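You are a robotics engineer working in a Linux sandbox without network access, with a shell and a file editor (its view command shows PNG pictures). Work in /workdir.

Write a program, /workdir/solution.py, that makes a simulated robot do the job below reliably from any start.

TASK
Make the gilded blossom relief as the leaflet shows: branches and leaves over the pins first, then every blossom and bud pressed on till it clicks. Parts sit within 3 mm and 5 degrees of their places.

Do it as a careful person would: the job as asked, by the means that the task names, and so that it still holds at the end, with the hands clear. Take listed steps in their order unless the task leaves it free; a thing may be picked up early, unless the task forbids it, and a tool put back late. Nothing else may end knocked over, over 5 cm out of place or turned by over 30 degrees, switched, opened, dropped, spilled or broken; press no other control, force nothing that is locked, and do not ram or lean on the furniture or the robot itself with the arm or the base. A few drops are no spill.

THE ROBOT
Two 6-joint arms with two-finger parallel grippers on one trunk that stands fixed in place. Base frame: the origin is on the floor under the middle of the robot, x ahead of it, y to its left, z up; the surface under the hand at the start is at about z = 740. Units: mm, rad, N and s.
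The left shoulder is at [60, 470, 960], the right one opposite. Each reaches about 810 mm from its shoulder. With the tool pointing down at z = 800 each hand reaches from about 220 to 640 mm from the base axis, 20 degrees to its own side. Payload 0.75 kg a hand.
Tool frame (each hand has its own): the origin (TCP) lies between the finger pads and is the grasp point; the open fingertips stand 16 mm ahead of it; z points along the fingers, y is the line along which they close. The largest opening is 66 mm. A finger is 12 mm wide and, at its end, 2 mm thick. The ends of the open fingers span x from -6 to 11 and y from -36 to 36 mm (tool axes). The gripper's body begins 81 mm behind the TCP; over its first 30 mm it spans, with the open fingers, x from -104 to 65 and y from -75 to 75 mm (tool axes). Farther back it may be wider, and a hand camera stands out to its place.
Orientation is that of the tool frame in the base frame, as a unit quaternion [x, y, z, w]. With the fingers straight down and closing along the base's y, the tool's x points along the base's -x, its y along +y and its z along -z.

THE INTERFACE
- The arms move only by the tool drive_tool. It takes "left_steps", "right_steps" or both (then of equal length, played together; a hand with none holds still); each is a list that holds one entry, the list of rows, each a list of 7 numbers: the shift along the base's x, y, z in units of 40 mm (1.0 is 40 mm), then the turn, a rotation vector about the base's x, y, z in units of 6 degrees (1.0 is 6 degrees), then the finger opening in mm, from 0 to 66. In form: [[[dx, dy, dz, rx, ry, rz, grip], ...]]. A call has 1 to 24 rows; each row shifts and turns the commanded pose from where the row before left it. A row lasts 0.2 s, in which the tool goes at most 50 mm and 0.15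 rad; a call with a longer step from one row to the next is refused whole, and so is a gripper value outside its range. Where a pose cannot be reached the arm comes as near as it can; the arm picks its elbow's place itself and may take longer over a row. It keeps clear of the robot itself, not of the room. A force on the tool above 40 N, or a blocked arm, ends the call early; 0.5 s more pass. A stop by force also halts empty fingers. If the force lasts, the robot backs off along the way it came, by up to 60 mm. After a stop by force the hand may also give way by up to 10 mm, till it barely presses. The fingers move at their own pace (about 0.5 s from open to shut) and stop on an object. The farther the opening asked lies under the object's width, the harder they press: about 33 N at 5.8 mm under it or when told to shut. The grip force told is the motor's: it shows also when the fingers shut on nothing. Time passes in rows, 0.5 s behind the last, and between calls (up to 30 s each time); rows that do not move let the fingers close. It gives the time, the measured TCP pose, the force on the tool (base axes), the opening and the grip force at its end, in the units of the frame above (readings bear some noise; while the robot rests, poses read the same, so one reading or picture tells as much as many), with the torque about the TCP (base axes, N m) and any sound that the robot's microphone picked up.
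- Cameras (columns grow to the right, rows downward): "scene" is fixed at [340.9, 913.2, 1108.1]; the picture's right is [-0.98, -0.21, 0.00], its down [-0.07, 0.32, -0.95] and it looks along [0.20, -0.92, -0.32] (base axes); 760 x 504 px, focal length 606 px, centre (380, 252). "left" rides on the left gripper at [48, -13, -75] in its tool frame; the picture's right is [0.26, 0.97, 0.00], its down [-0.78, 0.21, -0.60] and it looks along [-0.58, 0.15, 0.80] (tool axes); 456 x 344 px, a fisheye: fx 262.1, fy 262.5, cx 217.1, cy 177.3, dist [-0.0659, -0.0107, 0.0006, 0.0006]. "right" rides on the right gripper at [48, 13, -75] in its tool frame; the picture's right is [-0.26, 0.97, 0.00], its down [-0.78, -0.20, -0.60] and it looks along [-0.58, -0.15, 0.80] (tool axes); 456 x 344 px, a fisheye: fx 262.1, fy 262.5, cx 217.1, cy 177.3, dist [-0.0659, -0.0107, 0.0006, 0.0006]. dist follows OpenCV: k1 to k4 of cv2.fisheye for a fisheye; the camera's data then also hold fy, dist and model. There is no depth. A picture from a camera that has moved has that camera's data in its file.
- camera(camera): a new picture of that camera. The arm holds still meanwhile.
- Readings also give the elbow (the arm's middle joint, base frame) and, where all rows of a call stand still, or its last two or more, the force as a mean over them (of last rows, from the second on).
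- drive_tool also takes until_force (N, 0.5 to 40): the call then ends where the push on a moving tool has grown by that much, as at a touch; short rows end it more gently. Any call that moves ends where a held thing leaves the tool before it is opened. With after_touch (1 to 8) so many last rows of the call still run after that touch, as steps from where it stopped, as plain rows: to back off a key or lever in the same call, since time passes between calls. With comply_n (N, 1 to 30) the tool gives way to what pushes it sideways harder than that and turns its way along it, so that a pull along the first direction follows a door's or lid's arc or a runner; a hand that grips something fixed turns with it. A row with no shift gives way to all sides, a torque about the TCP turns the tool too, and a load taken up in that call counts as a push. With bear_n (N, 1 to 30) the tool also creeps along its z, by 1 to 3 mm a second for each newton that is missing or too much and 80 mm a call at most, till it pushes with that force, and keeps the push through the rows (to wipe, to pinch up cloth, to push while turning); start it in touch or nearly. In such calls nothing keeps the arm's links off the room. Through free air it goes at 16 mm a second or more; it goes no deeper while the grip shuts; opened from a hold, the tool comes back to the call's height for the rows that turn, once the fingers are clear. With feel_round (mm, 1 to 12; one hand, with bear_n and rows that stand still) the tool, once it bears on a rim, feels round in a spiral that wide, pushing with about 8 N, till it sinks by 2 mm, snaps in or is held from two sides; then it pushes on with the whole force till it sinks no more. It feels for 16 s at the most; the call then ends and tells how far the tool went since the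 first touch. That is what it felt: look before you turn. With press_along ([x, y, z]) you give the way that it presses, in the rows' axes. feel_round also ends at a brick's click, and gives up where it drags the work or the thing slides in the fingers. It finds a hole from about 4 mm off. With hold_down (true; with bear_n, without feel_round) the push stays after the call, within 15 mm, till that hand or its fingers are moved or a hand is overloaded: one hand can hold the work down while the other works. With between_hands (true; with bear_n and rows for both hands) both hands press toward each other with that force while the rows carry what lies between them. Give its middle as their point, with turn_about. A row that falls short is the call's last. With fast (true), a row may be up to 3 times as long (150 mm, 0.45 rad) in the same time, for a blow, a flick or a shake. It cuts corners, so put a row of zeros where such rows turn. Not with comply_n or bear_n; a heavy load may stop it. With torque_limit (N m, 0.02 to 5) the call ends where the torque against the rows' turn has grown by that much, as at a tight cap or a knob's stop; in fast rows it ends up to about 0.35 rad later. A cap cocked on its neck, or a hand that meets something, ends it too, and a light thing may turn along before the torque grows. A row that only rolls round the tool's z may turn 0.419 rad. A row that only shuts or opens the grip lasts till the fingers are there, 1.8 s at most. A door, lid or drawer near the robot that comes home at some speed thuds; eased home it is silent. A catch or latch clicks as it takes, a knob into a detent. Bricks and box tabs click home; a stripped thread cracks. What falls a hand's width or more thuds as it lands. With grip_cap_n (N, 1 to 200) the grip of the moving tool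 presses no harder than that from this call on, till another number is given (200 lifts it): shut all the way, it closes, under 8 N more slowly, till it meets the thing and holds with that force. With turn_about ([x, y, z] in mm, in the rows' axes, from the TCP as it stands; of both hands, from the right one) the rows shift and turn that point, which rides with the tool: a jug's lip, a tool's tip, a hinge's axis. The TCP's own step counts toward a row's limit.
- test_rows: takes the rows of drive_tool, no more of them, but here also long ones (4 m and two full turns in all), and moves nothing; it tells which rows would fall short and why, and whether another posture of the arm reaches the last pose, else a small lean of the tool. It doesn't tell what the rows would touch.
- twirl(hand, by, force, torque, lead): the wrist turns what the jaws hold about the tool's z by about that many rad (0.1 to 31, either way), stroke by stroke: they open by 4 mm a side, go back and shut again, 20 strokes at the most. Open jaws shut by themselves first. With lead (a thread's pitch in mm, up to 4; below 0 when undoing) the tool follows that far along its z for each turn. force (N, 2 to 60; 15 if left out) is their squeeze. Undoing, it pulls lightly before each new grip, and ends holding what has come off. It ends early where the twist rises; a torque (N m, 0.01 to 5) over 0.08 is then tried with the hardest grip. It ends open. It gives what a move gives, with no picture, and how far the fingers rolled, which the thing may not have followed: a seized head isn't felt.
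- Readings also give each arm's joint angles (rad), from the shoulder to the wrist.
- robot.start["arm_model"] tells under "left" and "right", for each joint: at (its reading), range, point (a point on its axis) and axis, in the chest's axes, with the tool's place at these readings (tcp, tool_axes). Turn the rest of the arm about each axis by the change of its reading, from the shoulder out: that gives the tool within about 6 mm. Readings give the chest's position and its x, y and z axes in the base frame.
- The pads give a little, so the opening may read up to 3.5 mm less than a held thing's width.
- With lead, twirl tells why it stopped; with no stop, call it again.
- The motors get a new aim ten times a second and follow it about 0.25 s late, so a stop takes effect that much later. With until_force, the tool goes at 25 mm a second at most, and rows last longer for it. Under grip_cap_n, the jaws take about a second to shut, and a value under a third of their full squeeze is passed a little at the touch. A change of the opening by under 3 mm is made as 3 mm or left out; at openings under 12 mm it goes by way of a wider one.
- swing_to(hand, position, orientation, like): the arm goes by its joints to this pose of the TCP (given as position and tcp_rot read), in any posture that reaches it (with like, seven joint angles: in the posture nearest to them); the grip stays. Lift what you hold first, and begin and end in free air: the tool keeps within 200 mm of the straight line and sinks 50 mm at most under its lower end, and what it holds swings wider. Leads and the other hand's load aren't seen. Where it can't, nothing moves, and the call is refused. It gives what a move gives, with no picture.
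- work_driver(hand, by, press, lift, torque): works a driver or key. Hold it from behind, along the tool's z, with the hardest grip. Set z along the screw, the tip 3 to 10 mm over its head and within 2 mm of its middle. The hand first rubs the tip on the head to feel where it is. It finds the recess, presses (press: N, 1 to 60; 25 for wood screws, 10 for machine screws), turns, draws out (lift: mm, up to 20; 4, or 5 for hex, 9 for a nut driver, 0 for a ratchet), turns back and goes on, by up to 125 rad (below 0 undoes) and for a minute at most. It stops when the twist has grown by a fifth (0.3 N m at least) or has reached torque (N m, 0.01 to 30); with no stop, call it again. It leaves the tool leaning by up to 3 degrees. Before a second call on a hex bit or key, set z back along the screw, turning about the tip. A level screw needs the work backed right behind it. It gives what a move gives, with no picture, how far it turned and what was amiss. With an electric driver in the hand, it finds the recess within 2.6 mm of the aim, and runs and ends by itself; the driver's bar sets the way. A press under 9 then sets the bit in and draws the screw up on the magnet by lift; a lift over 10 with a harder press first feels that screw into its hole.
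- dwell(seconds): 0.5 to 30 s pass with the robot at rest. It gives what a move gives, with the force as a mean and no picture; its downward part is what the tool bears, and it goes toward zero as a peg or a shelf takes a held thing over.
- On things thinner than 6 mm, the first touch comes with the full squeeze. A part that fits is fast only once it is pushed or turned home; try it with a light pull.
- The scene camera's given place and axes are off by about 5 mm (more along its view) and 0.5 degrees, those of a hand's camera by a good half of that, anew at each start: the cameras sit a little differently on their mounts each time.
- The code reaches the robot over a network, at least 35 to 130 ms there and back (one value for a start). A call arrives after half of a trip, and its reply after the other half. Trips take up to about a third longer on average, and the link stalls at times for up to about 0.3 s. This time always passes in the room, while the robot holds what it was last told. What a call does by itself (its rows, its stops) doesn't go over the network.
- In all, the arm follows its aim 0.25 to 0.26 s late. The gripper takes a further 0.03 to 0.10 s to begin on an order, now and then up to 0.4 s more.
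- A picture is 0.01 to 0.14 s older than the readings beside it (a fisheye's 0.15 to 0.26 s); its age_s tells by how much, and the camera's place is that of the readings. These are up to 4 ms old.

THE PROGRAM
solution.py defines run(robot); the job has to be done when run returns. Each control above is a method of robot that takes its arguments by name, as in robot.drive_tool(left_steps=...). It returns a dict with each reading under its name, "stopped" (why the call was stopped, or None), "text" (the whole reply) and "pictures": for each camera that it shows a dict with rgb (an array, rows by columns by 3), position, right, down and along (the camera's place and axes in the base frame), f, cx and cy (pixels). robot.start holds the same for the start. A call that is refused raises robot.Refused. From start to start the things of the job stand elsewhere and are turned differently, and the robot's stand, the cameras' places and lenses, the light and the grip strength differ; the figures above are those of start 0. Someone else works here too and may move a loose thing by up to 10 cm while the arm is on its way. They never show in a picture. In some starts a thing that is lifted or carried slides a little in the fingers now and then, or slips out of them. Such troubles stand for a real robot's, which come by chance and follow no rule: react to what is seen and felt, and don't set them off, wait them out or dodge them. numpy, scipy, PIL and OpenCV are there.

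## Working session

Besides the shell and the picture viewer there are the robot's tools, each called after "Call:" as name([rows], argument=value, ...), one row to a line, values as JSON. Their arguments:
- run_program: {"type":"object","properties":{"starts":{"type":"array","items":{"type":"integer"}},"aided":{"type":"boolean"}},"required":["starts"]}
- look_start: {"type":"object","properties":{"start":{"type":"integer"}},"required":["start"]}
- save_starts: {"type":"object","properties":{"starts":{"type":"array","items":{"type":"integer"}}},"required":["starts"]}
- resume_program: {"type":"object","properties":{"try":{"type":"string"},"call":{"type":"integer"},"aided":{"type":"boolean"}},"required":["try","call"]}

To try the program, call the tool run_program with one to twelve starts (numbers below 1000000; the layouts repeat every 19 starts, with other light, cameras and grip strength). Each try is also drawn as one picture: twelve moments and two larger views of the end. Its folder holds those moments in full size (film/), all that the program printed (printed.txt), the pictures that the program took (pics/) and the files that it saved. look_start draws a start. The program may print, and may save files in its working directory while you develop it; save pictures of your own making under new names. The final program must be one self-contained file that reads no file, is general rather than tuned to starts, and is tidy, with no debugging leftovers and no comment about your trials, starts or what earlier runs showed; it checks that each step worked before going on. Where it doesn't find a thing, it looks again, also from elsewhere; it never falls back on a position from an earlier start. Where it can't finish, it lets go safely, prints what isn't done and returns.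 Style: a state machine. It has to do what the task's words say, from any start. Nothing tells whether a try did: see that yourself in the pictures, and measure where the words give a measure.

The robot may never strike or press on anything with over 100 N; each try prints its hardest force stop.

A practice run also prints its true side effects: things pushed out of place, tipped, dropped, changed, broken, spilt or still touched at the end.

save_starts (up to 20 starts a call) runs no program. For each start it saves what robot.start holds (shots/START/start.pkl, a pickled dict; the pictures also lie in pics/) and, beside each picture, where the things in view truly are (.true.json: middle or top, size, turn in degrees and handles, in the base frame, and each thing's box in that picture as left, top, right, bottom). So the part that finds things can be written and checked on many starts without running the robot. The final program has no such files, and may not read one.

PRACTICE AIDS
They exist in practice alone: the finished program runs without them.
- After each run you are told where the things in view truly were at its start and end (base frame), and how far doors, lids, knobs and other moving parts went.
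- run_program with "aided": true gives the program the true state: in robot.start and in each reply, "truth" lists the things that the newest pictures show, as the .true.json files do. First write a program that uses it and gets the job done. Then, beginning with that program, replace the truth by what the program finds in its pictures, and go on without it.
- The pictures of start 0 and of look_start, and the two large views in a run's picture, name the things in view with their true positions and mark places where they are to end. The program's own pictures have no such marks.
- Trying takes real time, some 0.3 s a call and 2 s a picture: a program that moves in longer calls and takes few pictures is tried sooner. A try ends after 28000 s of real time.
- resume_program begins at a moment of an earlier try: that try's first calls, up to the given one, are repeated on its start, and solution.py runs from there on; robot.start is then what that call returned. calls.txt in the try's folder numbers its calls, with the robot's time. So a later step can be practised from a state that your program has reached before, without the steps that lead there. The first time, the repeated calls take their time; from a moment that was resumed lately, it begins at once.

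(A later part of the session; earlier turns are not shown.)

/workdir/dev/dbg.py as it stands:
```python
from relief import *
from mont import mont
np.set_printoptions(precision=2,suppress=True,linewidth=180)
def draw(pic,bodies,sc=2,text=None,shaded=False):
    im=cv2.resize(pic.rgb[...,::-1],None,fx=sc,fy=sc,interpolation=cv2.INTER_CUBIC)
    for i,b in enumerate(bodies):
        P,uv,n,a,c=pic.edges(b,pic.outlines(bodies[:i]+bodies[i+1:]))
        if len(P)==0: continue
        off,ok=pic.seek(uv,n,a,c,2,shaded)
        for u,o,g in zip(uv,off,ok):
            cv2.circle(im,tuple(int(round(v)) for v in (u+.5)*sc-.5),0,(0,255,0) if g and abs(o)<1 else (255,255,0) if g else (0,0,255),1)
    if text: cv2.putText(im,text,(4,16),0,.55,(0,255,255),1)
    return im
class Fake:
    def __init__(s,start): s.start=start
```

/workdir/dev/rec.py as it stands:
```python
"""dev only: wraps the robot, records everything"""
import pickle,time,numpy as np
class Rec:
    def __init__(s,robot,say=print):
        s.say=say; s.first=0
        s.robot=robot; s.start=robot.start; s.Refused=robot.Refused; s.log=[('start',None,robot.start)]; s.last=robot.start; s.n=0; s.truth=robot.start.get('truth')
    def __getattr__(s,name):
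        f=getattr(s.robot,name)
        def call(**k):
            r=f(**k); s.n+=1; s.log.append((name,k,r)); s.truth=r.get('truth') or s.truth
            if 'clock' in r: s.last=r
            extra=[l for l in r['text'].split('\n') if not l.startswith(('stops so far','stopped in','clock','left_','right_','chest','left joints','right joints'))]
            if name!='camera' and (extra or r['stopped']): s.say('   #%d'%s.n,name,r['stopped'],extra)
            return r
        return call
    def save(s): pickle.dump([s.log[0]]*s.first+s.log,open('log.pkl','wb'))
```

```bash
cd /workdir/dev; cat src/f_plan.py
```

```text
# ---------------------------------------------------------------- ways to hold things

TILTS = np.array([0, 10, 18, 25, 32, 38, 44]) * DEG
STEEPEST_FITTING = 26 * DEG
PIN_OPENING, PUSH_GAP = 24, 9
STAND_FRONT, STAND_TOP = 185., 836.
HAND_BODY = np.array([(x, y, -81) for x in np.linspace(-104, 65, 12) for y in np.linspace(-75, 75, 11)]
                     + [(x, y, -69) for x in (40, 53, 66) for y in np.linspace(-28, 28, 6)])


def hand_points(opening):
    """Points on the fingers' skin and under the hand's body, in the tool's axes."""
    rings = [FINGER_TIP + (FINGER_WAIST - FINGER_TIP) * share for share in (0, .08, .16, .26, .38, .55, .75, 1)]
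    skin = np.vstack([np.linspace(corners[k], corners[k + 2], 5) for corners in rings for k in (0, 1)])
    skin = np.vstack([skin, FINGER_ROOT]) + [0, opening / 2, 0]
    return np.vstack([skin, skin * [1, -1, 1], HAND_BODY])


OPEN_HAND = hand_points(OPEN)


def clearance(points, discs):
    """The least gap between points and upright columns."""
    points = points[points[:, 2] < discs[:, 3].max(initial=-1e3) + 10]
    level = norm(points[:, None, :2] - discs[None, :, :2]) - discs[:, 2]
    return np.maximum(level, points[:, None, 2] - discs[:, 3]).min(initial=10)


class Grip:
    """The tool's pose in a part's axes: the pads meet at `point`, with the fingertips at the height `tip`."""

    def __init__(self, point, heading, tilt, tip, width, cost=0.):
        turn = pointing(heading, tilt)
        depth = (point[2] - tip - 5 * np.sin(tilt)) / np.cos(tilt)
        self.tool = frame(turn, point - turn @ [3.9, 0, 16.9 - depth])
        self.tilt, self.width, self.cost = tilt, width, cost + (tilt / .3) ** 2


def grips_for(kind):
    if kind is BUD:
        return [Grip((0, 0, 8), 0, tilt, 3, 16) for tilt in TILTS]
    if kind is LEAF:
        return [Grip((0, 0, 5), heading * DEG, tilt, 1.2, 37) for heading in (7.5, 37.5) for tilt in TILTS]
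    if kind not in BRANCHES:
        return [Grip((0, 0, 11), side * np.pi / 2, tilt, 3, 2 * kind.radius - 1) for side in (1, -1) for tilt in TILTS]
    grips = []
    for a, b in kind.spans:
        heading = np.arctan2(b[1] - a[1], b[0] - a[0])
        for x, y, width, height in np.linspace(a, b, 6)[1:-1]:
            for turn in (0, np.pi) * int(height > 8 and np.hypot(x, y) < 52):
                for tilt in TILTS:
                    grip = Grip((x, y, 4.5), heading + turn, tilt, 1.2, width, (np.hypot(x, y) / 20) ** 2)
                    points = [apply(grip.tool, hand_points(width + more)) for more in (3, 12)]
                    room = clearance(np.vstack(points), kind.discs)
                    grip.cost += 3 * max(0, 1 - room)
                    grips += [grip] * int(room > .2)
    return grips


GRIPS = {kind: grips_for(kind) for kind in KINDS}


class Errand:
    """An arm takes a part with a grip, to its place or else to a free spot on the table."""

    def __init__(self, arm, part, grip, place=None, spot=None):
        self.arm, self.part, self.grip, self.place, self.spot = arm, part, grip, place, spot
        self.kind = part.kind


class Stroke:
    """An arm leads a point of the panel along a line: a pin between the fingers, or the near edge before them."""

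    def __init__(self, arm, tool, handle, move, panel, pinched):
        self.arm, self.tool, self.handle, self.move, self.pinched = arm, inv(panel) @ tool, handle, move, pinched
        self.poses = slid(panel, handle, move)


def slid(panel, handle, move):
    """The panel's poses while one point of it is led along a straight line."""
    poses = [panel]
    for _ in range(10):
        lever, step = poses[-1][:2, :2] @ handle, move[:2] / 10
        turn = (lever[0] * step[1] - lever[1] * step[0]) / (100 ** 2 + lever @ lever)
        poses.append(shift(*(step - turn * np.array([-lever[1], lever[0]])), 0) @ poses[-1] @ frame(rz(turn)))
    return poses


def distance_left(panel, goal):
    return np.hypot(apart(panel, goal), 90 * wrap(yaw_of(panel) - yaw_of(goal)))


def way_between(a, b):
    return [shift((b - a)[:3, 3] * share) @ a @ frame(rz(yaw_of(inv(a) @ b) * share)) for share in np.linspace(0, 1, 8)]


def gap_to_panel(discs, poses):
    points = np.c_[discs[:, :2], np.zeros(len(discs))]
    return min((norm(np.maximum(abs(apply(inv(pose), points)[:, :2]) - HALF_PANEL, 0)) - discs[:, 2]).min()
               for pose in poses)


def gap_to_stand(points):
    return np.maximum(points[:, 0] - STAND_FRONT, points[:, 2] - STAND_TOP).min()


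class Planner:
    """Weighs tool poses by the arm's comfort and the room round the hand."""

    def __init__(self, scene, arms):
        self.scene, self.arms = scene, arms
        self.chance = np.random.default_rng(0)

    def columns(self, without=None):
        """All that stands up from the table or the panel, as covering discs."""
        scene = self.scene
        things = [(part.kind, part.pose) for part in scene.parts if part is not without]
        things += [(place.kind, scene.panel @ place.filled) for place in scene.places
                   if place.filled is not None and place is not without]
        return np.vstack([discs_of(PANEL, scene.panel)[1:]] + [discs_of(*thing) for thing in things])

    def room(self, tool, opening, columns):
        points = apply(tool, hand_points(opening))
        local = apply(inv(self.scene.panel), points)
        beside = np.maximum((abs(local[:, :2]) - HALF_PANEL).max(1), local[:, 2] - FACE)
        room = min(clearance(points, columns[norm(columns[:, :2] - tool[:2, 3]) < 160]), gap_to_stand(points))
        return room if self.scene.on_panel(tool[:3, 3]) else min(room, beside.min())

    def strain(self, arm, tool):
        if not arm.reaches(tool):
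            return np.inf
        angles = arm.angles_for(tool)
        if tool[0, 3] < 340 and gap_to_stand(apply(arm.forward(angles), OPEN_HAND)) < 1:
            return np.inf
        return ((max(arm.stretch(tool) - 520, 0) / 25) ** 2 + (angles[5] / 1.2) ** 2 + (angles[3] / .8) ** 2
                + (max(.6 - angles[4], 0) / .2) ** 2)

    def cost(self, arm, tool, width, columns):
        room = min(self.room(tool, width + more, columns) for more in (2, 10))
        return self.strain(arm, tool) + max(6 - room, 0) ** 2 / 3 if room > .5 else np.inf

    def best_turn(self, arm, kind, hold, width, pose, columns):
        """The cost and tool pose for a hold on a part at a pose, over the turns that look alike."""
        best = np.inf, None
        tools = [pose @ turn @ hold for turn in kind.turns]
        for strain, tool in sorted(((self.strain(arm, tool), tool) for tool in tools), key=lambda pair: pair[0]):
            if strain >= best[0]:
                break
            best = min(best, (self.cost(arm, tool, width, columns), tool), key=lambda pair: pair[0])
        return best

    def costs(self, kind, pose, thing=None, steepest=np.pi):
        """For each arm and each of the kind's grips, the cost of holding it at a pose."""
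        columns = self.columns(thing)
        return np.array([[self.best_turn(arm, kind, grip.tool, grip.width, pose, columns)[0]
                          if grip.tilt < steepest else np.inf for grip in GRIPS[kind]] for arm in self.arms])

    def taking(self, part, setbacks=0):
        """The costs of taking a part; after setbacks they are shuffled a little, so that other grips get a turn."""
        own = [grip.cost + self.chance.uniform(0, 2 * setbacks) for grip in GRIPS[part.kind]]
        return self.costs(part.kind, part.pose, part) + own

    def errand(self, part, costs, **goal):
        arm, grip = np.unravel_index(costs.argmin(), costs.shape)
        return Errand(self.arms[arm], part, GRIPS[part.kind][grip], **goal)

    def fitting(self, places, setbacks):
        """The next errand for places of one kind: straight to a place if one grip will do, else by way of the table."""
        kind = places[0].kind
        parts = [part for part in self.scene.strays() or self.scene.parts if part.kind is kind]
        if not parts:
            return None
        takes = np.array([self.taking(part, setbacks) for part in parts])
        puts = np.array([self.costs(kind, self.scene.panel @ place.pose, place, STEEPEST_FITTING) for place in places])
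        totals = takes[:, None] + puts[None]
        least = np.minimum(totals.min((2, 3)), 1e4)
        i, j = min(zip(*linear_sum_assignment(least)), key=lambda pair: least[pair])
        if least[i, j] < 1e4:
            return self.errand(parts[i], totals[i, j], place=places[j])
        i = takes.min((1, 2)).argmin()
        return self.detour(parts[i], takes[i], puts.min(0), [self.scene.panel])

    def detour(self, part, take, put, panel_poses):
        """An errand to a spot from which the part can be taken again with one of the grips that `put` allows."""
        if take.min() == np.inf or put.min() == np.inf:
            return None
        first, second = (self.arms[costs.min(1).argmin()] for costs in (take, put + .01 * np.minimum(take, 50)))
        for spot in islice(self.free_spots(part, first, second, panel_poses), 30):
            there = self.costs(part.kind, spot, part)
            if (take + there).min() < take.min() + 20 and (put + there).min() < put.min() + 20:
                return self.errand(part, take + there, spot=spot)
        return None

    def free_spots(self, part, first, second, panel_poses):
        """Poses on the table with room round them, those that suit both arms first."""
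        def trouble(point):
            reaches = np.array([norm((point - arm.shoulder)[:2]) for arm in (first, second)])
            return (((reaches - 450) / 60) ** 2).sum() + norm(point - part.pose[:3, 3]) / 100

        columns = self.columns(part)
        points = [np.array([x, y, self.scene.table]) for x in range(260, 590, 25) for y in range(-575, 600, 25)]
        for point in sorted(points, key=trouble):
            swing = first.bearing(point) - first.bearing(part.pose[:3, 3])
            for turn in (0, .9, -.9) if part.kind in BRANCHES else (0,):
                spot = flat(*point, yaw_of(part.pose) + swing + turn)
                discs = discs_of(part.kind, spot)
                gaps = norm(discs[:, None, :2] - columns[None, :, :2]) - discs[:, None, 2] - columns[None, :, 2]
                if gaps.min() > 30 and gap_to_panel(discs, panel_poses) > 45 and discs[:, 0].min() > 225:
                    yield spot

    def clearing(self, panel_poses, setbacks):
        """The parts that lie in the panel's way, and an errand that takes one of them aside."""
        parts = [part for part in self.scene.parts if not self.scene.on_panel(part.pose[:3, 3])
                 and gap_to_panel(discs_of(part.kind, part.pose), panel_poses) < 20]
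        for part in parts:
            gentle = np.array([[0 if grip.tilt < STEEPEST_FITTING else np.inf for grip in GRIPS[part.kind]]] * 2)
            errand = self.detour(part, self.taking(part, setbacks), gentle, panel_poses)
            if errand:
                return parts, errand
        return parts, None

    def pull(self, goal):
        """The stroke on a pin that brings the panel nearest to a pose."""
        panel, ways = self.scene.panel, []
        for pin in PINS:
            covers = [place.kind for place in self.scene.places if place.filled is not None
                      and norm(place.kind.holes + place.pose[:2, 3] - pin).min() < 1]
            if not any(kind in CLICKING for kind in covers):
                ways += [(pin, move, apply(panel, [*pin, 30.5 if covers else 22]))
                         for move in fan(apply(goal, [*pin, 0]) - apply(panel, [*pin, 0]), 110)]
        return self.best_stroke(ways, goal, True)

    def push(self, goal):
        """The stroke on the near edge that brings the panel nearest to a pose."""
        panel = self.scene.panel
        ways = [(np.array([u, -HALF_PANEL[1]]), move, apply(panel, [u, -HALF_PANEL[1] - PUSH_GAP - 8, 11]))
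                for u in range(-120, 121, 15) for move in fan((goal - panel)[:3, 3], 80)
                if move @ panel[:3, 1] > .9 * norm(move)]
        return self.best_stroke(ways, goal, False)

    def best_stroke(self, ways, goal, pinched):
        """Ways are a handle, its move and where the fingertips start. The fingers close along the move, if they can."""
        panel, columns, best, least = self.scene.panel, self.columns(), None, np.inf
        lefts = [distance_left(slid(panel, handle, move)[-1], goal) for handle, move, _ in ways]
        for left, (handle, move, start) in sorted(zip(lefts, ways), key=lambda pair: pair[0]):
            if left > min(least, distance_left(panel, goal) - 6):
                break
            along = np.arctan2(move[1], move[0]) if pinched else yaw_of(panel) + np.pi / 2
            skews = (0, .4, -.4) if pinched else (0, .5, 1, 1.5, -.5, -1, -1.5)
            for arm, side, skew, tilt in product(self.arms, (1, -1), skews, TILTS[:5]):
                grip = Grip(start + 3 * UP, along + side * np.pi / 2 + skew, tilt, start[2], 0, 20 * pinched * skew ** 2)
                tools, opening = [grip.tool, shift(move) @ grip.tool], PIN_OPENING * pinched
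                cost = left + 2 * (grip.cost + sum(self.strain(arm, tool) for tool in tools))
                if (cost < least and self.room(grip.tool, opening, columns) > (.5 if pinched else 5)
                        and gap_to_stand(apply(tools[1], hand_points(opening))) > 8):
                    best, least = Stroke(arm, grip.tool, handle, move, panel, pinched), cost
        return best


def fan(move, longest):
    """Level moves about a wanted one."""
    move = move * (1, 1, 0)
    return [rz(turn) @ move * min(share, longest / (norm(move) + 1e-6))
            for turn in (0, .15, -.15, .3, -.3) for share in {1, 1 if norm(move) > longest else .7}]
```

```bash
cd /workdir/dev; sed -n 1,280p src/g_job.py
```

```text
# ---------------------------------------------------------------- the job

WORK_POSE = 360, -32, -np.pi / 2
CLEAR = 68.
MOST_SETBACKS = 12
ROSETTE_FLATS = 33.3
SWEEPS = [(-.8, 0), (-1.5, 0), (-1.2, .8), (-1.2, -.8), (-2.2, 0)]
STEPS = [BRANCHES, [LEAF], [WHITE, PINK, BUD]]
FIRST_VIEWS = [(370, 300), (560, 300), (480, 480), (340, 110)]
MORE_VIEWS = [(660, 200), (640, 420), (330, 480), (480, 200), (600, 40), (260, 250), (450, 600), (440, 370)]


class Dropped(Exception):
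    """The part has left the fingers."""


class Job:
    """A state machine: each method from `calibrate` on is a state and returns the next one."""

    def __init__(self, robot):
        self.arms = [Arm(robot, side) for side in ('left', 'right')]
        self.scene = Scene(self.arms)
        self.planner = Planner(self.scene, self.arms)
        self.arm = self.errand = self.stroke = self.home = self.trouble = None
        self.hold = None
        self.panel = None   # the panel's pose as the working hand saw it last
        self.seat = None    # the held part's goal in the panel's axes
        self.step, self.setbacks, self.misses = 0, 0, 0

    def run(self):
        state = self.calibrate
        while state:
            try:
                state = state()
            except Dropped:
                state = self.recover

    # -------- moving and looking

    def use(self, arm):
        for other in self.arms:
            if other is not arm:
                self.park(other)
        self.arm = arm

    def park(self, arm):
        if not arm.parked:
            self.arm, point = arm, (300, 560 * arm.sign, 960)
            self.travel(frame(pointing(arm.bearing(point), 0), point))
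            arm.parked = True

    def check_hold(self):
        if self.hold and self.arm.opening < 3:
            raise Dropped

    def rise(self, height):
        """Goes straight up till the fingertips and what they hold are that high over the table."""
        tool = self.arm.tool()
        lowest = min(apply(tool, TIP)[2], np.inf if self.hold is None else (tool @ self.hold.pose)[2, 3])
        if lowest < self.scene.table + height - 5:
            self.arm.move([shift(0, 0, self.scene.table + height - lowest) @ tool])
            self.check_hold()

    def travel(self, goal):
        self.rise(CLEAR)
        self.arm.move(self.arm.route(goal))
        self.check_hold()

    def settle(self, goal, tolerance, point=TIP, askew=.03):
        """Brings a point of the tool onto its goal, in free air; tells whether it came near."""
        for _ in range(4):
            miss, turn = self.arm.miss(goal, point), norm(logm(goal[:3, :3].T @ self.arm.tool()[:3, :3]))
            if norm(miss) > 12 or turn > askew:
                self.arm.move([goal])
            elif norm(miss * (1, 1, .5)) > tolerance:
                self.arm.nudge(miss, point)
            self.check_hold()
            if self.arm.halted:
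                return False
        return norm(self.arm.miss(goal, point)) < tolerance + 3

    def look(self):
        return self.scene.view(self.arm, self.arm.photograph())

    def look_at(self, target, distance, swing=0., roll=0., least_tilt=0.):
        """Looks with the tool pointing at a target, leaning no more than the reach needs."""
        arm, target = self.arm, np.array([*target[:2], self.scene.table + 10])
        for tilt in np.arange(least_tilt, .9, .03):
            turn = pointing(arm.bearing(target) + swing, tilt) @ rz(roll)
            tool = frame(turn, target - distance * turn[:, 2])
            if arm.stretch(tool) < REACH - 10:
                break
        if self.hold is None:
            arm.grip = OPEN
        self.travel(tool)
        return self.look()

    def nearer_arm(self, point):
        return min(self.arms, key=lambda arm: norm((point[:2] - arm.shoulder[:2])) - 80 * (arm is self.arm))

    def find_panel(self, view=None):
        """Finds the panel in a view, or else from higher up and from other sides."""
        targets = [self.scene.panel[:2, 3]] * 2 + [(450, 0), (560, 0), (380, 120), (380, -120)]
        for number, target in enumerate([None] * (view is not None) + targets):
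            if target is not None:
                view = self.look_at(target, 260, roll=.5 * (number % 3 - 1))
            if self.scene.find_panel(view, self.in_hand()):
                self.panel = view.panel
                return target is None
        self.trouble = 'the panel is not to be found'
        return False

    def in_hand(self):
        return [] if self.hold is None else [(self.errand.kind.solids, self.arm.fingers @ self.hold.pose)]

    def missing(self):
        """The kinds of which fewer parts are known than there are open places."""
        return [kind for kind in KINDS if sum(part.kind is kind for part in self.scene.parts)
                < sum(place.kind is kind and place.filled is None for place in self.scene.places)]

    def scan(self, target, kinds=KINDS, distance=200, roll=0.):
        view = self.look_at(target, distance, roll=roll)
        self.scene.find_panel(view, anywhere=False)
        self.scene.find_parts(view, target, 240, kinds)

    def setback(self, state):
        self.setbacks += 1
        return state

    def grip_flats(self, tool):
        """A rosette gripped over its corners twists in the fingers, so the hand turns till it closes on two flats."""
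        arm, part, width = self.arm, self.errand.part, self.errand.grip.width
        columns = self.planner.columns(part)
        ways = [[part.pose @ frame(rz(turn * sense)) @ inv(part.pose) @ tool for turn in (15 * DEG, 30 * DEG)]
                for sense in (1, -1)]
        for turned in min(ways, key=lambda way: self.planner.cost(arm, way[-1], width, columns)):
            if arm.opening < ROSETTE_FLATS + .8 or self.planner.cost(arm, turned, width, columns) == np.inf:
                break
            arm.set_grip(width + 12)
            self.settle(shift(0, 0, 7) @ turned, 2)
            self.settle(turned, 1)
            arm.set_grip(0)

    # -------- getting the part onto its pins

    def outward(self):
        """Level axes at the hand: away from the shoulder, and across."""
        return rz(self.arm.bearing(self.arm.tool()[:3, 3]))

    def held_at(self, height, out=0., across=0.):
        """The tool's pose with the part's underside over its seat, that high over the table."""
        return shift(self.outward() @ [out, across, height - self.seat[2, 3]]) @ self.panel @ self.seat @ inv(self.hold.pose)

    def held_now(self):
        """The held part's pose in the panel's axes."""
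        return inv(self.panel) @ self.arm.tool() @ self.hold.pose

    def height(self):
        return self.held_now()[2, 3]

    def off_seat(self):
        """How far the held part is from over its seat: outward and across."""
        return (self.outward().T @ self.panel[:3, :3] @ (self.held_now() - self.seat)[:3, 3])[:2]

    def step_to(self, *where):
        point = self.hold.pose[:3, 3]
        self.arm.nudge(self.arm.miss(self.held_at(*where), point), point, free=False)
        self.check_hold()

    def descend(self, height, out=0., across=0.):
        """Lets the part down in short steps till it is at the height or rests on something; tells which."""
        forces = []
        while self.height() > height + .7 and len(forces) < 9:
            before = self.height()
            self.step_to(max(before - 2.5, height - .5), out, across)
            forces.append(self.arm.force[2])
            if before - self.height() < 1.3 and forces[-1] > min(*forces, 3) + 2.5:
                break
        return self.height() < height + 1

    def pass_ledge(self, ledge, out, across):
        """Lets the part down inward of its seat; if it comes to rest on the ledge, sweeps it outward till it drops."""
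        for _ in range(7 * (not self.descend(ledge - 3.7, out, across))):
            out = max(self.off_seat()[0] + 1, out + .4)
            self.step_to(self.height() - (.6 if self.arm.force[2] > 7 else 1.5), out, across)
            if self.height() < ledge - 2.7 or self.off_seat()[0] > 2.3:
                break
        return self.height() < ledge - 2.7

    def press_till_click(self, forces, point):
        """Presses harder and harder, unless the hand slides off."""
        start = apply(self.arm.tool(), point)
        for force in forces:
            if self.arm.clicked or norm((apply(self.arm.tool(), point) - start) * (1, 1, .4)) > 3.5:
                break
            self.arm.press(force, point)
        self.arm.press(0)

    def lift_off(self):
        self.arm.press(0)
        self.rise(PIN_TOP + 12)

    def let_go(self):
        self.arm.press(0)
        self.hold = None
        self.arm.set_grip(self.errand.grip.width + 12)
        self.rise(CLEAR)

    # -------- the states

    def calibrate(self):
        for arm in self.arms:
            self.use(arm)
            self.find_panel()
            if self.trouble:
                return self.finish
            for distance, swing, roll, tilt in ((140, -.4, 0, .2), (130, .5, -.3, 0), (130, 0, .6, .5)):
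                self.find_panel(self.look_at(self.scene.panel[:2, 3], distance, swing * arm.sign, roll * arm.sign, tilt))
            for x, y in FIRST_VIEWS:
                self.scan((x, y * arm.sign))
        self.scene.settle_waists()
        return self.search if self.missing() else self.plan_pull

    def search(self):
        """Looks for missing parts all over the table."""
        roll = .6 * ((self.setbacks + 1) % 3 - 1)
        sides = self.arms[::-1] if self.missing()[0] in CLICKING else self.arms
        for arm, (x, y) in product(sides, MORE_VIEWS + FIRST_VIEWS):
            if not self.missing():
                break
            self.use(arm)
            self.scan((x, y * arm.sign), self.missing(), 170, roll)
        self.setbacks += 3 * bool(self.missing())
        return self.plan_pull

    def plan_pull(self):
        """The far pins are out of reach, so the panel is drawn nearer, once nothing lies in its way."""
        goal = flat(*WORK_POSE[:2], self.scene.table, WORK_POSE[2])
        if self.trouble or self.setbacks > MOST_SETBACKS or distance_left(self.scene.panel, goal) < 20:
            return self.choose
        self.stroke = self.planner.pull(goal)
        if self.stroke is None:
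            return self.choose
        way = self.stroke.poses + way_between(self.stroke.poses[-1], goal)
        in_the_way, self.errand = self.planner.clearing(way, self.setbacks)
        if self.errand:
            return self.pick
        return self.setback(self.choose) if in_the_way else self.slide

    def slide(self):
        stroke, scene = self.stroke, self.scene
        arm, before = stroke.arm, stroke.poses[0]
        after = self.plan_pull if stroke.pinched else self.plan_push
        self.use(arm)
        arm.grip = OPEN
        view = None if stroke.pinched else self.look_at(before[:2, 3], 160)
        self.travel(shift(0, 0, CLEAR) @ before @ stroke.tool)
        if not self.find_panel(view or self.look()) or distance_left(self.panel, before) > 12:
            return self.setback(after)
        if self.home is None:
            self.home = scene.panel
        tool, arm.grip = self.panel @ stroke.tool, PIN_OPENING * stroke.pinched
        if not (self.settle(shift(0, 0, 22) @ tool, 2) and self.settle(tool, 1.5)):
            return self.setback(after)
        arm.set_grip(0)
        move = stroke.move * (1 + (not stroke.pinched) * PUSH_GAP / norm(stroke.move))
        for share in [*np.linspace(0, 1, int(norm(move) / 15) + 2)[1:], 1]:
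            miss = arm.miss(shift(move * share) @ tool)
            if arm.halted or norm(miss) > 50 or (stroke.pinched and not 3 < arm.opening < 10):
                break
            arm.nudge(miss * min(1, 25 / norm(miss)), free=False)
        arm.press(0)
        gone = -arm.miss(tool) - (move - stroke.move)
        if stroke.pinched:
            arm.set_grip(PIN_OPENING)
        else:
            arm.nudge(-4 * move / norm(move))
        scene.loosen_panel(8, .08, slid(before, stroke.handle, gone)[-1])
```

```bash
cd /workdir/dev; sed -n 281,540p src/g_job.py; cat tracer.py sol_trace.py build.py tr
```

```text
        self.rise(CLEAR + 20)
        self.find_panel(self.look_at(scene.panel[:2, 3], 160))
        scene.carry_along(before)
        return after if distance_left(scene.panel, stroke.poses[-1]) < norm(move) / 2 else self.setback(after)

    def choose(self):
        """Picks the next errand of the leaflet's current step."""
        if self.setbacks > MOST_SETBACKS:
            self.trouble = self.trouble or 'too many tries in a row went wrong'
        if self.trouble:
            return self.put_back
        waiting = [[place for place in self.scene.places if place.kind is kind and place.filled is None]
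                   for kind in STEPS[self.step]]
        if not any(waiting):
            return self.inspect
        for places in filter(None, waiting):
            self.errand = self.planner.fitting(places, self.setbacks)
            if self.errand:
                return self.pick
        self.use(self.nearer_arm(self.scene.panel[:3, 3]))
        self.find_panel()
        for part in [part for part in self.scene.parts if part.kind in STEPS[self.step]]:
            self.use(self.nearer_arm(part.pose[:3, 3]))
            self.scan(part.pose[:2, 3], distance=140)
        return self.setback(self.search if self.missing() else self.plan_pull)

    def pick(self):
        errand, scene = self.errand, self.scene
        arm, part, grip = errand.arm, errand.part, errand.grip
        self.use(arm)
        for height, opening in ((CLEAR, OPEN), (26, grip.width + 14), (0, grip.width + 12)):
            tool = self.planner.best_turn(arm, part.kind, grip.tool, grip.width, part.pose, self.planner.columns(part))[1]
            if tool is None:
                return self.setback(self.plan_pull)
            arm.grip = opening
            if height == CLEAR:
                self.travel(shift(0, 0, height) @ tool)
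            elif not (self.settle(shift(0, 0, max(height, 9)) @ tool, 2.5) and (height or self.settle(tool, 1))):
                return self.setback(self.plan_pull)
            if height and not scene.refit(self.look(), part):
                scene.parts.remove(part)
                self.scan(part.pose[:2, 3])
                return self.setback(self.plan_pull)
        arm.set_grip(0)
        if part.kind is LEAF:
            self.grip_flats(tool)
        if not -7 < arm.opening - grip.width < 5 or arm.opening < 3:
            arm.set_grip(grip.width + 14)
            self.scan(part.pose[:2, 3], distance=140)
            return self.setback(self.plan_pull)
        self.hold = Hold(part.kind, inv(arm.tool()) @ part.pose)
        scene.parts.remove(part)
        self.misses = 0
        return self.carry if errand.place else self.set_down

    def carry(self):
        """Brings the part over its place, turned so that the hand has most room."""
        arm, place = self.arm, self.errand.place
        self.panel = self.scene.panel
        tool = self.planner.best_turn(arm, place.kind, inv(self.hold.pose), self.errand.grip.width, self.panel @ place.pose,
                                      self.planner.columns(place))[1]
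        if tool is None or self.trouble or self.setbacks > MOST_SETBACKS:
            return self.setback(self.set_down)
        self.seat = inv(self.panel) @ tool @ self.hold.pose
        self.travel(self.held_at(CLEAR))
        return self.align

    def align(self):
        """Sees the part and the panel in one picture, and comes down to just over the pins."""
        while True:
            planned, view = self.held_at(CLEAR), self.look()
            if not self.scene.fit_held(view, self.hold):
                return self.setback(self.set_down)
            if not self.find_panel(view):
                return self.setback(self.carry)
            change = untwist(inv(planned) @ self.held_at(CLEAR))
            if norm(change[:3]) > .12 or norm(change[3:]) > 10:
                return self.setback(self.carry)
            if self.height() < PIN_TOP + 14 and norm(change[:3]) < .04:
                unsure = self.hold.kind is BUD or (self.hold.kind in CLICKING and self.misses)
                return self.gauge if unsure and not self.hold.gauged else self.insert
            if not self.settle(self.held_at(PIN_TOP + 9), 1.5, self.hold.pose[:3, 3], .012):
                return self.setback(self.carry)

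    def gauge(self):
        """Rests the socket's rim on the pin, which tells how deep the part really sits in the fingers."""
        self.settle(self.held_at(PIN_TOP + 4, 0, 4.7), 1, self.hold.pose[:3, 3])
        if not self.descend(PIN_TOP - 5, 0, 4.7):
            self.hold.gauge(inv(self.arm.fingers)[:3, 3], np.clip(self.height() - PIN_TOP, -4, 4))
        self.lift_off()
        return self.insert

    def insert(self):
        """Threads the part onto its pins."""
        kind, point = self.hold.kind, self.hold.pose[:3, 3]
        out, across = SWEEPS[self.misses % len(SWEEPS)]
        self.arm.clicked = False
        self.settle(self.held_at(PIN_TOP + 6, out, across), 1.5, point, .012)
        self.settle(self.held_at(PIN_TOP + 3, out, across), .6, point)
        self.scene.loosen_panel(1, .005)
        if not self.pass_ledge(PIN_TOP, out, across):
            return self.withdraw
        if kind in CLICKING:
            self.descend(SHOULDER + 2.5)
        elif self.pass_ledge(SHOULDER, out - .3, across):
            self.descend(FACE)
        else:
            return self.withdraw
        return self.fasten

    def fasten(self):
        """Sees that the part sits square on its pins, presses it on if it clicks, and lets go."""
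        arm, kind, place = self.arm, self.hold.kind, self.errand.place
        if not arm.clicked:
            view = self.look()
            if not (self.scene.fit_held(view, self.hold) and self.find_panel(view)):
                return self.withdraw
            error = inv(self.seat) @ self.held_now()
            if (norm(error[:2, 3]) > 3 or error[2, 3] > (5 if kind in CLICKING else 3) or lean_of(error) > 6 * DEG
                    or (abs(yaw_of(error)) > 3 * DEG and kind is not BUD)):
                return self.withdraw
        if kind in CLICKING:
            self.press_till_click((7, 12, 17, 22, 27), self.hold.pose[:3, 3])
            if not arm.clicked and norm(self.off_seat()) > 3:
                return self.withdraw
        place.filled, place.clicked = self.held_now(), arm.clicked
        self.let_go()
        return self.check

    def withdraw(self):
        self.lift_off()
        self.misses += 1
        return self.setback(self.align if self.misses < 6 else self.set_down)

    def check(self):
        """Sees whether the part that was let go sits in its place."""
        place = self.errand.place
        self.arm.set_grip(OPEN)
        view = self.look()
        self.find_panel(view)
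        if not self.scene.check_place(view, place):
            view = self.look_at(apply(self.scene.panel, place.pose[:3, 3]), 110, roll=.4)
            self.find_panel(view)
            if not self.scene.check_place(view, place):
                return self.setback(self.reopen)
        if place.kind in CLICKING and not place.clicked:
            return self.press_home
        self.setbacks = 0
        return self.choose

    def press_home(self):
        """Presses a blossom that hasn't clicked in the fingers with the shut fingertips."""
        arm, place = self.arm, self.errand.place
        top = apply(self.panel @ place.filled, [0, 0, place.kind.discs[0, 3]])
        tools = [Grip(top, arm.bearing(top), tilt, top[2] - 5 * np.sin(tilt), 0).tool for tilt in TILTS[:4]]
        tool = next((tool for tool in tools if arm.reaches(tool)), tools[-1])
        arm.grip, arm.clicked = 0, False
        self.travel(shift(0, 0, 30) @ tool)
        self.find_panel(self.look())
        tool = shift(apply(self.panel @ place.filled, [0, 0, place.kind.discs[0, 3]]) - top) @ tool
        if self.settle(shift(0, 0, 8) @ tool, 1.5) and self.settle(shift(0, 0, 2.5) @ tool, .7):
            arm.nudge(arm.miss(shift(0, 0, -1) @ tool), free=False)
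            self.press_till_click((8, 16, 22, 28, 33, 37), TIP)
        place.clicked = arm.clicked
        self.rise(CLEAR + 10)
        self.setbacks += not place.clicked
        return self.check if self.setbacks <= MOST_SETBACKS else self.choose

    def reopen(self):
        """A part that doesn't sit right counts as loose again."""
        place = self.errand.place
        part = Part(place.kind, self.scene.panel @ place.filled)
        place.filled, place.clicked = None, False
        self.step = min(self.step, next(n for n, kinds in enumerate(STEPS) if place.kind in kinds))
        self.scene.parts.append(part)
        return self.plan_pull

    def set_down(self):
        errand, arm, scene = self.errand, self.arm, self.scene
        columns, tool = self.planner.columns(), None
        spots = self.planner.free_spots(errand.part, arm, arm, [scene.panel])
        for spot in [errand.spot] * (errand.spot is not None) + list(islice(spots, 40)):
            tool = self.planner.best_turn(arm, errand.kind, inv(self.hold.pose), errand.grip.width, spot, columns)[1]
            if tool is not None:
                break
        if tool is None:
            spot = errand.part.pose
            tool = spot @ errand.grip.tool
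        spot = tool @ self.hold.pose
        self.travel(shift(0, 0, CLEAR) @ tool)
        scene.fit_held(self.look(), self.hold)
        tool = spot @ inv(self.hold.pose)
        self.settle(shift(0, 0, 8) @ tool, 2.5)
        for height in (3, -1.5):
            arm.nudge(arm.miss(shift(0, 0, height) @ tool), free=False)
        self.check_hold()
        self.let_go()
        part = Part(errand.kind, spot)
        arm.set_grip(OPEN)
        if scene.refit(self.look(), part):
            scene.parts.append(part)
        else:
            self.scan(spot[:2, 3], [errand.kind], 140)
        return self.plan_pull

    def recover(self):
        """Looks for a dropped part where it fell."""
        below = apply(self.arm.tool(), TIP)
        self.hold = None
        self.scene.loosen_panel(1, .005)
        self.scan(below[:2], [self.errand.kind], 170)
        return self.setback(self.plan_pull)

    def inspect(self):
        """Before the next step, sees that all that has been fitted still sits right."""
        scene = self.scene
        unseen = [place for place in scene.places if place.filled is not None]
        for u in (-70, 70):
            view = self.look_at(apply(scene.panel, [u, 0, 0]), 150)
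            if self.find_panel(view):
                unseen = [place for place in unseen if not scene.check_place(view, place)]
        for place in unseen:
            view = self.look_at(apply(scene.panel, place.pose[:3, 3]), 110, roll=-.4)
            if not (self.find_panel(view) and scene.check_place(view, place)):
                self.errand = Errand(self.arm, Part(place.kind, scene.panel @ place.filled), GRIPS[place.kind][0], place)
                return self.check
        self.step += 1
        return self.choose if self.step < len(STEPS) else self.put_back

    def put_back(self):
        self.setbacks = 0
        return self.plan_push

    def plan_push(self):
        """Pushes the panel back to where it lay."""
        if self.home is None or self.setbacks > 3 or distance_left(self.scene.panel, self.home) < 20:
            return self.finish
        self.stroke = self.planner.push(self.home)
        if self.stroke is None or self.planner.clearing(self.stroke.poses, 0)[0]:
            return self.finish
        return self.slide

    def finish(self):
        for arm in self.arms:
            self.park(arm)
        undone = [str(place) for place in self.scene.places
                  if place.filled is None or (place.kind in CLICKING and not place.clicked)]
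        print('Not done, as %s: %s.' % (self.trouble, ', '.join(undone)) if undone else 'The relief is made.')


def run(robot):
    Job(robot).run()
"""dev only: logs what the job does"""
import pickle,time,copy,sys,os
from dbg import *
import relief as R
from rec import Rec
STATES='calibrate search plan_pull slide choose pick carry align gauge insert fasten withdraw check press_home reopen set_down recover inspect put_back plan_push finish'.split()
f2=lambda v,n=1:'['+' '.join('%.*f'%(n,x) for x in np.ravel(v))+']'
six=lambda P:f2(untwist(P)*[57.3,57.3,57.3,1,1,1])
class T: job=None; rec=None; k=0; fits=[]; nudges=[]; ms=[]; out=None
def log(*a): print(*a,file=T.out,flush=True)
def wrapm(cls,name,after=None,before=None):
    f=getattr(cls,name)
    def g(s,*a,**k):
        b=before(s,*a,**k) if before else None
        r=f(s,*a,**k)
        if after: after(s,r,b,*a,**k)
        return r
    g.__name__=name; setattr(cls,name,g)
def mark(view,body,shaded=False): view.marks=getattr(view,'marks',[])+[(body,shaded)]
def flush():
    v=getattr(T,'view',None)
    if v is not None:
        m=getattr(v,'marks',[]); cv2.imwrite('v%03d.jpg'%v.k,draw(v.picture,[b for b,_ in m],text='%d %s'%(v.k,v.state),shaded=any(s for _,s in m)),[1,88]); T.view=None
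def install():
    def st(name):
        def b(j): T.state=name; name in('choose','plan_pull','plan_push','recover','align','press_home','check') and not os.path.exists('ck/%d.pkl'%T.rec.n) and checkpoint(j,name); e=j.errand; log('%s #%d t%.0f sb%d'%(name.upper(),T.rec.n,T.rec.last['clock'],j.setbacks),*([e.arm.side,e.kind.name,f2(e.part.pose[:3,3],0),'tilt %.0f'%(e.grip.tilt/DEG),'->',e.place or f2(e.spot[:2,3],0)] if name=='pick' else [j.stroke.arm.side,j.stroke.handle,f2(j.stroke.move,0),'from',f2(j.scene.state[24:]*[1,1,1,57.3]),'expect',f2(j.stroke.poses[-1][:2,3]),round(yaw_of(j.stroke.poses[-1])/DEG),'tilt %.0f'%(180-lean_of(j.stroke.tool)/DEG)] if name=='slide' else []))
        wrapm(R.Job,name,before=b)
    for n in STATES+getattr(T,'more',[]):
        if hasattr(R.Job,n): st(n)
    def a(s,v,b,*x): flush(); T.k+=1; v.k=T.k; v.state=T.state; v.call=T.rec.n; T.view=v
    wrapm(R.Scene,'view',a)
    def a(s,r,b,view,others=(),anywhere=True):
        if r: mark(view,(s.relief(),inv(view.camera)@view.panel))
        if not r or b is None or apart(b,view.panel)>2 or T.state in('calibrate','slide') or T.last.score<.75: log('  v%d panel'%view.k,r,'%.2f %d'%(T.last.score,T.last.agreeing),f2(s.state[24:]*[1,1,1,57.3]),six(inv(b)@view.panel) if r else '',f2(view.arm.errors[:6]/DEG) if T.state=='calibrate' else '')
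    wrapm(R.Scene,'find_panel',a,lambda s,*x,**k:setattr(T,'last',Match(None,None)) or s.panel)
    def a(s,r,b,*x,**k): T.last=max(T.last,r,key=lambda m:m.merit)
    wrapm(R.Scene,'fit_panel',a)
    def a(s,r,b,*x,**k): T.m=r; T.ms.append(r)
    wrapm(R.Picture,'match',a)
    def a(s,r,b,view,*x,**k):
        for p in r: mark(view,(p.kind.solids,inv(view.camera)@p.pose))
        log('  v%d parts'%view.k,' '.join(p.kind.name[:2] for p in r),'missing',[k.name[:2] for k in T.job.missing()],len(s.parts))
    wrapm(R.Scene,'find_parts',a)
    def a(s,r,b,view,part): mark(view,(part.kind.solids,T.m.pose)); log('  v%d refit'%view.k,r,'%.2f %d'%(T.m.score,T.m.agreeing),six(inv(b)@part.pose))
    wrapm(R.Scene,'refit',a,lambda s,v,p:p.pose)
    def a(s,r,b,view,hold):
        m=max(T.ms,key=lambda m:m.merit); P=view.arm.fingers@hold.pose; kind=hold.kind
        mark(view,(kind.solids,P),True); log('  v%d held %.2f %d w%.1f%s'%(view.k,m.score,m.agreeing,view.arm.opening,'*'*(len(T.ms)>1)),six(inv(b)@hold.pose))
        T.fits.append(dict(what='held',state=T.state,k=view.k,call=view.call,kind=kind.name,pose=P,before=view.arm.fingers@b,fingers=view.arm.fingers,opening=view.arm.opening,panel=inv(view.camera)@s.panel,filled=[p.filled for p in s.places],seat=T.job.seat))
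    wrapm(R.Scene,'fit_held',a,lambda s,v,h:setattr(T,'ms',[]) or h.pose)
    wrapm(R.Hold,'gauge',lambda s,r,b,eye,by:log('    gauged %.1f'%by))
    def a(s,r,b,view,place):
        if view.panel is None: return
        P=inv(view.camera)@view.panel; e=inv(P@place.pose)@T.m.pose; e=frame(rz(-round(yaw_of(e)/place.kind.period)*place.kind.period))@e if 0 else e@frame(rz(-round(yaw_of(e)/place.kind.period)*place.kind.period))
        if T.state!='inspect': mark(view,(place.kind.solids,T.m.pose))
        if T.state!='inspect' or not r: log('  v%d check'%view.k,place,r,'%.2f %d'%(T.m.score,T.m.agreeing),six(e))
        T.fits.append(dict(what='check',k=view.k,call=view.call,kind=place.kind.name,place=s.places.index(place),good=r,pose=T.m.pose,error=e,score=T.m.score,fingers=view.arm.fingers,opening=view.arm.opening,panel=P,filled=[p.filled for p in s.places]))
    wrapm(R.Scene,'check_place',a)
    def where(j):
        if j.hold is None or j.seat is None: return ''
        e=inv(j.panel)@j.arm.tool()@j.hold.pose; d=j.panel[:3,:3]@(e[:3,3]-j.seat[:3,3]); d=rz(-j.arm.bearing(j.arm.tool()[:3,3]))@d
        return f2([d[0],d[1],e[2,3]])
    def a(s,r,b,step,point=TIP,free=True,**k):
        T.nudges.append(dict(side=s.side,state=T.state,free=free,step=step,went=apply(s.tool(),point)-b[0],angles=b[1],aim=b[2],angles1=s.angles,aim1=s.aim,point=point,force=s.force,call=T.rec.n))
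        if T.state in('insert','gauge'): T.trail.append(where(T.job)+('' if free else 'F%.0f'%s.force[2]))
        if T.state=='slide' and not free: T.trail.append(f2(s.force,0)+'w%.0f'%s.opening)
    wrapm(R.Arm,'nudge',a,lambda s,step,point=TIP,*x,**k:(apply(s.tool(),point),s.angles,s.aim))
    def a(s,r,b,force,point=TIP):
        if force: T.trail.append('P%d%s%s%s'%(force,where(T.job),f2(s.force,0),'!' if s.clicked else ''))
        elif T.trail: log('   ',*T.trail); T.trail=[]
    wrapm(R.Arm,'press',a)
    wrapm(R.Job,'let_go',before=lambda s:s.errand.place and T.state=='fasten' and T.trail.append('end'+where(s)))
    def a(s,r,b,goal,tol,point=TIP,*x):
        if not r: log('    settle failed',f2(s.arm.miss(goal,point)),s.arm.halted,f2(s.arm.force))
    wrapm(R.Job,'settle',a)
    def a(s,r,b,w):
        if w==0: log('    shut',s.opening)
    wrapm(R.Arm,'set_grip',a)
    T.trail=[]; T.state='start'
class Pk(pickle.Pickler):
    def persistent_id(s,o):
        if isinstance(o,R.Kind): return ('k',o.name)
        if isinstance(o,Rec): return ('r',)
class Un(pickle.Unpickler):
    def persistent_load(s,i): return T.rec if i[0]=='r' else {k.name:k for k in R.KINDS+[R.PANEL]}[i[1]]
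def checkpoint(j,name):
    os.makedirs('ck',exist_ok=True); Pk(open('ck/%d.pkl'%T.rec.n,'wb')).dump((j,name,T.k))
def restore(run,call):
    import glob
    j,name,T.k=Un(open(glob.glob('/workdir/runs/%03d_*'%run)[0]+'/ck/%d.pkl'%call,'rb')).load(); T.rec.n=T.rec.first=call
    for a in j.arms: a.errors=j.scene.state[j.scene.share[a]]
    new=R.Job.__new__(R.Job); return j,name
def go(j,state):
    first=j.calibrate; j.calibrate=lambda:(delattr(j,'calibrate'),getattr(j,state))[1]; j.run()
def run(robot,setup=None,resume=None):
    T.out=open('trace.txt','w'); install(); T.rec=Rec(robot,log); t=time.time()
    if resume: T.job,name=restore(*resume); setup=setup or (lambda j:go(j,name))
    else: T.job=R.Job(T.rec)
    try:
        (setup or R.Job.run)(T.job)
    finally:
        flush(); T.rec.save(); pickle.dump((T.fits,T.nudges),open('fits.pkl','wb')); print('calls',T.rec.n,'views',T.k,'clock',T.rec.last['clock'],'cpu %.0f'%time.process_time(),'wall %.0f'%(time.time()-t))
import sys; sys.path.insert(0,'/workdir/dev')
from tracer import run
import glob,sys
s=''.join(open(f).read() for f in sorted(glob.glob('/workdir/dev/src/*.py')))
open('/workdir/dev/relief.py','w').write(s)
if len(sys.argv)>1: open('/workdir/solution.py','w').write(s)
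#!/bin/bash
grep -vE "parts|refit True|^(PLAN_PULL|CHOOSE|CARRY|ALIGN|INSERT|FASTEN|CHECK|GAUGE)|heard: snap" /workdir/runs/$1*/trace.txt | cut -c1-400
```

```bash
cd /workdir; cat runs/022_start8/printed.txt | tail -5; cat runs/022_start3/printed.txt | tail -3; du -sh runs/022_start8 runs; df -h /workdir | tail -1; free -m; cat dev/rec.py; cat dev/replay.py; grep -n "RECOVER" -B8 -A14 runs/022_start3/trace.txt | cut -c1-250 | head -60
```

```text
The relief is made.
calls 1104 views 182 clock 1218.2 cpu 58 wall 1176
Not done, as too many tries in a row went wrong: thick branch at (-75, -52), leaf rosette at (-20, 60), leaf rosette at (85, 0), leaf rosette at (-40, -87), bud at (-20, 60), bud at (85, 0), bud at (-40, -87), pink blossom at (-125, 36), pink blossom at (-88, -5), pink blossom at (20, 8), pink blossom at (30, 85), pink blossom at (90, -50), white blossom at (-105, -70), white blossom at (-75, 55), white blossom at (-45, -35), white blossom at (25, -55), white blossom at (75, 50).
calls 640 views 144 clock 874.4 cpu 45 wall 612
147M	runs/022_start8
932M	runs
/dev/vda        252G  2.7G   79G   4% /
               total        used        free      shared  buff/cache   available
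Mem:            3984         318        3536          13         355        3666
Swap:              0           0           0
"""dev only: wraps the robot, records everything"""
import pickle,time,numpy as np
class Rec:
    def __init__(s,robot,say=print):
        s.say=say; s.first=0
        s.robot=robot; s.start=robot.start; s.Refused=robot.Refused; s.log=[('start',None,robot.start)]; s.last=robot.start; s.n=0; s.truth=robot.start.get('truth')
    def __getattr__(s,name):
        f=getattr(s.robot,name)
        def call(**k):
            r=f(**k); s.n+=1; s.log.append((name,k,r)); s.truth=r.get('truth') or s.truth
            if 'clock' in r: s.last=r
            extra=[l for l in r['text'].split('\n') if not l.startswith(('stops so far','stopped in','clock','left_','right_','chest','left joints','right joints'))]
            if name!='camera' and (extra or r['stopped']): s.say('   #%d'%s.n,name,r['stopped'],extra)
            return r
        return call
    def save(s): pickle.dump([s.log[0]]*s.first+s.log,open('log.pkl','wb'))
"""dev only: feeds a job with the replies of an earlier run"""
import pickle,glob
from dbg import *
import relief as R
class Done(Exception): pass
class Replay:
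    class Refused(Exception): pass
    def __init__(s,run,first=0):
        s.log=pickle.load(open(glob.glob('/workdir/runs/%03d_*'%run)[0]+'/log.pkl','rb')); s.start=s.log[0][2]; s.n=first
    def __getattr__(s,name):
        def call(**k):
            s.n+=1
            if s.n>=len(s.log) or s.log[s.n][0]!=name: raise Done(s.n,name)
            return s.log[s.n][2]
        return call
68-PLAN_PULL #181 t237 sb1
69-CHOOSE #181 t237 sb1
70-PICK #181 t237 sb1 left thick branch [480 257 739] tilt 0 -> thick branch at (-75, -52)
71-  v35 refit True 0.95 287 [-0.1 0.2 -0.6 0.3 5.2 -0.9]
72-  v36 refit True 0.83 307 [0.2 0.0 0.3 0.6 1.0 -0.5]
73-    shut 12.3
74-CARRY #192 t253 sb1
75-   #193 drive_tool stopped in row 3 (left hand): the held thing left the tool; the commanded pose is now the measured one []
76:RECOVER #193 t255 sb1
77-  v37 panel True 0.94 74 [374.0 -36.5 738.3 -91.7] [-0.1 0.0 0.3 -2.2 -3.1 -0.3] 
78-  v37 parts  missing ['th'] 19
79-PLAN_PULL #196 t258 sb2
80-CHOOSE #196 t258 sb2
81-PICK #196 t258 sb2 left long branch [633 328 739] tilt 25 -> long branch at (48, 29)
82-  v38 refit True 0.93 349 [0.0 0.3 -0.3 0.8 5.3 -0.3]
83-  v39 refit True 0.79 246 [0.4 -0.1 0.3 0.2 0.3 -0.2]
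84-    shut 10.1
85-CARRY #205 t269 sb2
86-ALIGN #207 t275 sb2
87-  v40 held 0.88 228 w10.1 [0.8 0.0 -0.4 0.1 -0.2 -0.1]
88-  v41 held 0.89 228 w10.1 [0.1 0.2 0.1 -0.0 -0.0 -0.0]
89-INSERT #213 t280 sb2
90-FASTEN #231 t299 sb2
```

```bash
cd /workdir/dev; cat mont.py dbg.py; python3 mont.py ../runs/022_start3/v063.jpg ../runs/022_start3/v083.jpg ../runs/022_start3/v092.jpg ../runs/022_start3/v101.jpg
```

```text
import sys,glob,cv2,numpy as np
def mont(files,out='/workdir/dev/a.png',cols=3,sc=1.0,crop=None):
    ims=[]
    for f in files:
        i=cv2.imread(f) if isinstance(f,str) else f
        if crop: i=i[crop[1]:crop[3],crop[0]:crop[2]]
        i=cv2.resize(i,None,fx=sc,fy=sc,interpolation=cv2.INTER_CUBIC)
        if isinstance(f,str): cv2.putText(i,f.split('/')[-1],(4,14),0,.5,(0,255,0))
        ims.append(i)
    H=max(i.shape[0] for i in ims);W=max(i.shape[1] for i in ims)
    ims=[cv2.copyMakeBorder(i,0,H-i.shape[0],0,W-i.shape[1],0) for i in ims]
    while len(ims)%cols: ims.append(ims[0]*0)
    cv2.imwrite(out,np.vstack([np.hstack(ims[j:j+cols]) for j in range(0,len(ims),cols)]))
if __name__=='__main__':
    mont(sys.argv[3:],cols=int(sys.argv[1]),sc=float(sys.argv[2]))
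from relief import *
from mont import mont
np.set_printoptions(precision=2,suppress=True,linewidth=180)
def draw(pic,bodies,sc=2,text=None,shaded=False):
    im=cv2.resize(pic.rgb[...,::-1],None,fx=sc,fy=sc,interpolation=cv2.INTER_CUBIC)
    for i,b in enumerate(bodies):
        P,uv,n,a,c=pic.edges(b,pic.outlines(bodies[:i]+bodies[i+1:]))
        if len(P)==0: continue
        off,ok=pic.seek(uv,n,a,c,2,shaded)
        for u,o,g in zip(uv,off,ok):
            cv2.circle(im,tuple(int(round(v)) for v in (u+.5)*sc-.5),0,(0,255,0) if g and abs(o)<1 else (255,255,0) if g else (0,0,255),1)
    if text: cv2.putText(im,text,(4,16),0,.55,(0,255,255),1)
    return im
class Fake:
    def __init__(s,start): s.start=startTraceback (most recent call last):
  File "/workdir/dev/mont.py", line 15, in <module>
    mont(sys.argv[3:],cols=int(sys.argv[1]),sc=float(sys.argv[2]))
                           ~~~^^^^^^^^^^^^^
ValueError: invalid literal for int() with base 10: '../runs/022_start3/v063.jpg'
```

```bash
cd /workdir/dev; python3 mont.py 2 0.75 ../runs/022_start3/v037.jpg ../runs/022_start3/v063.jpg ../runs/022_start3/v083.jpg ../runs/022_start3/v092.jpg
```

```text
(no output)
```

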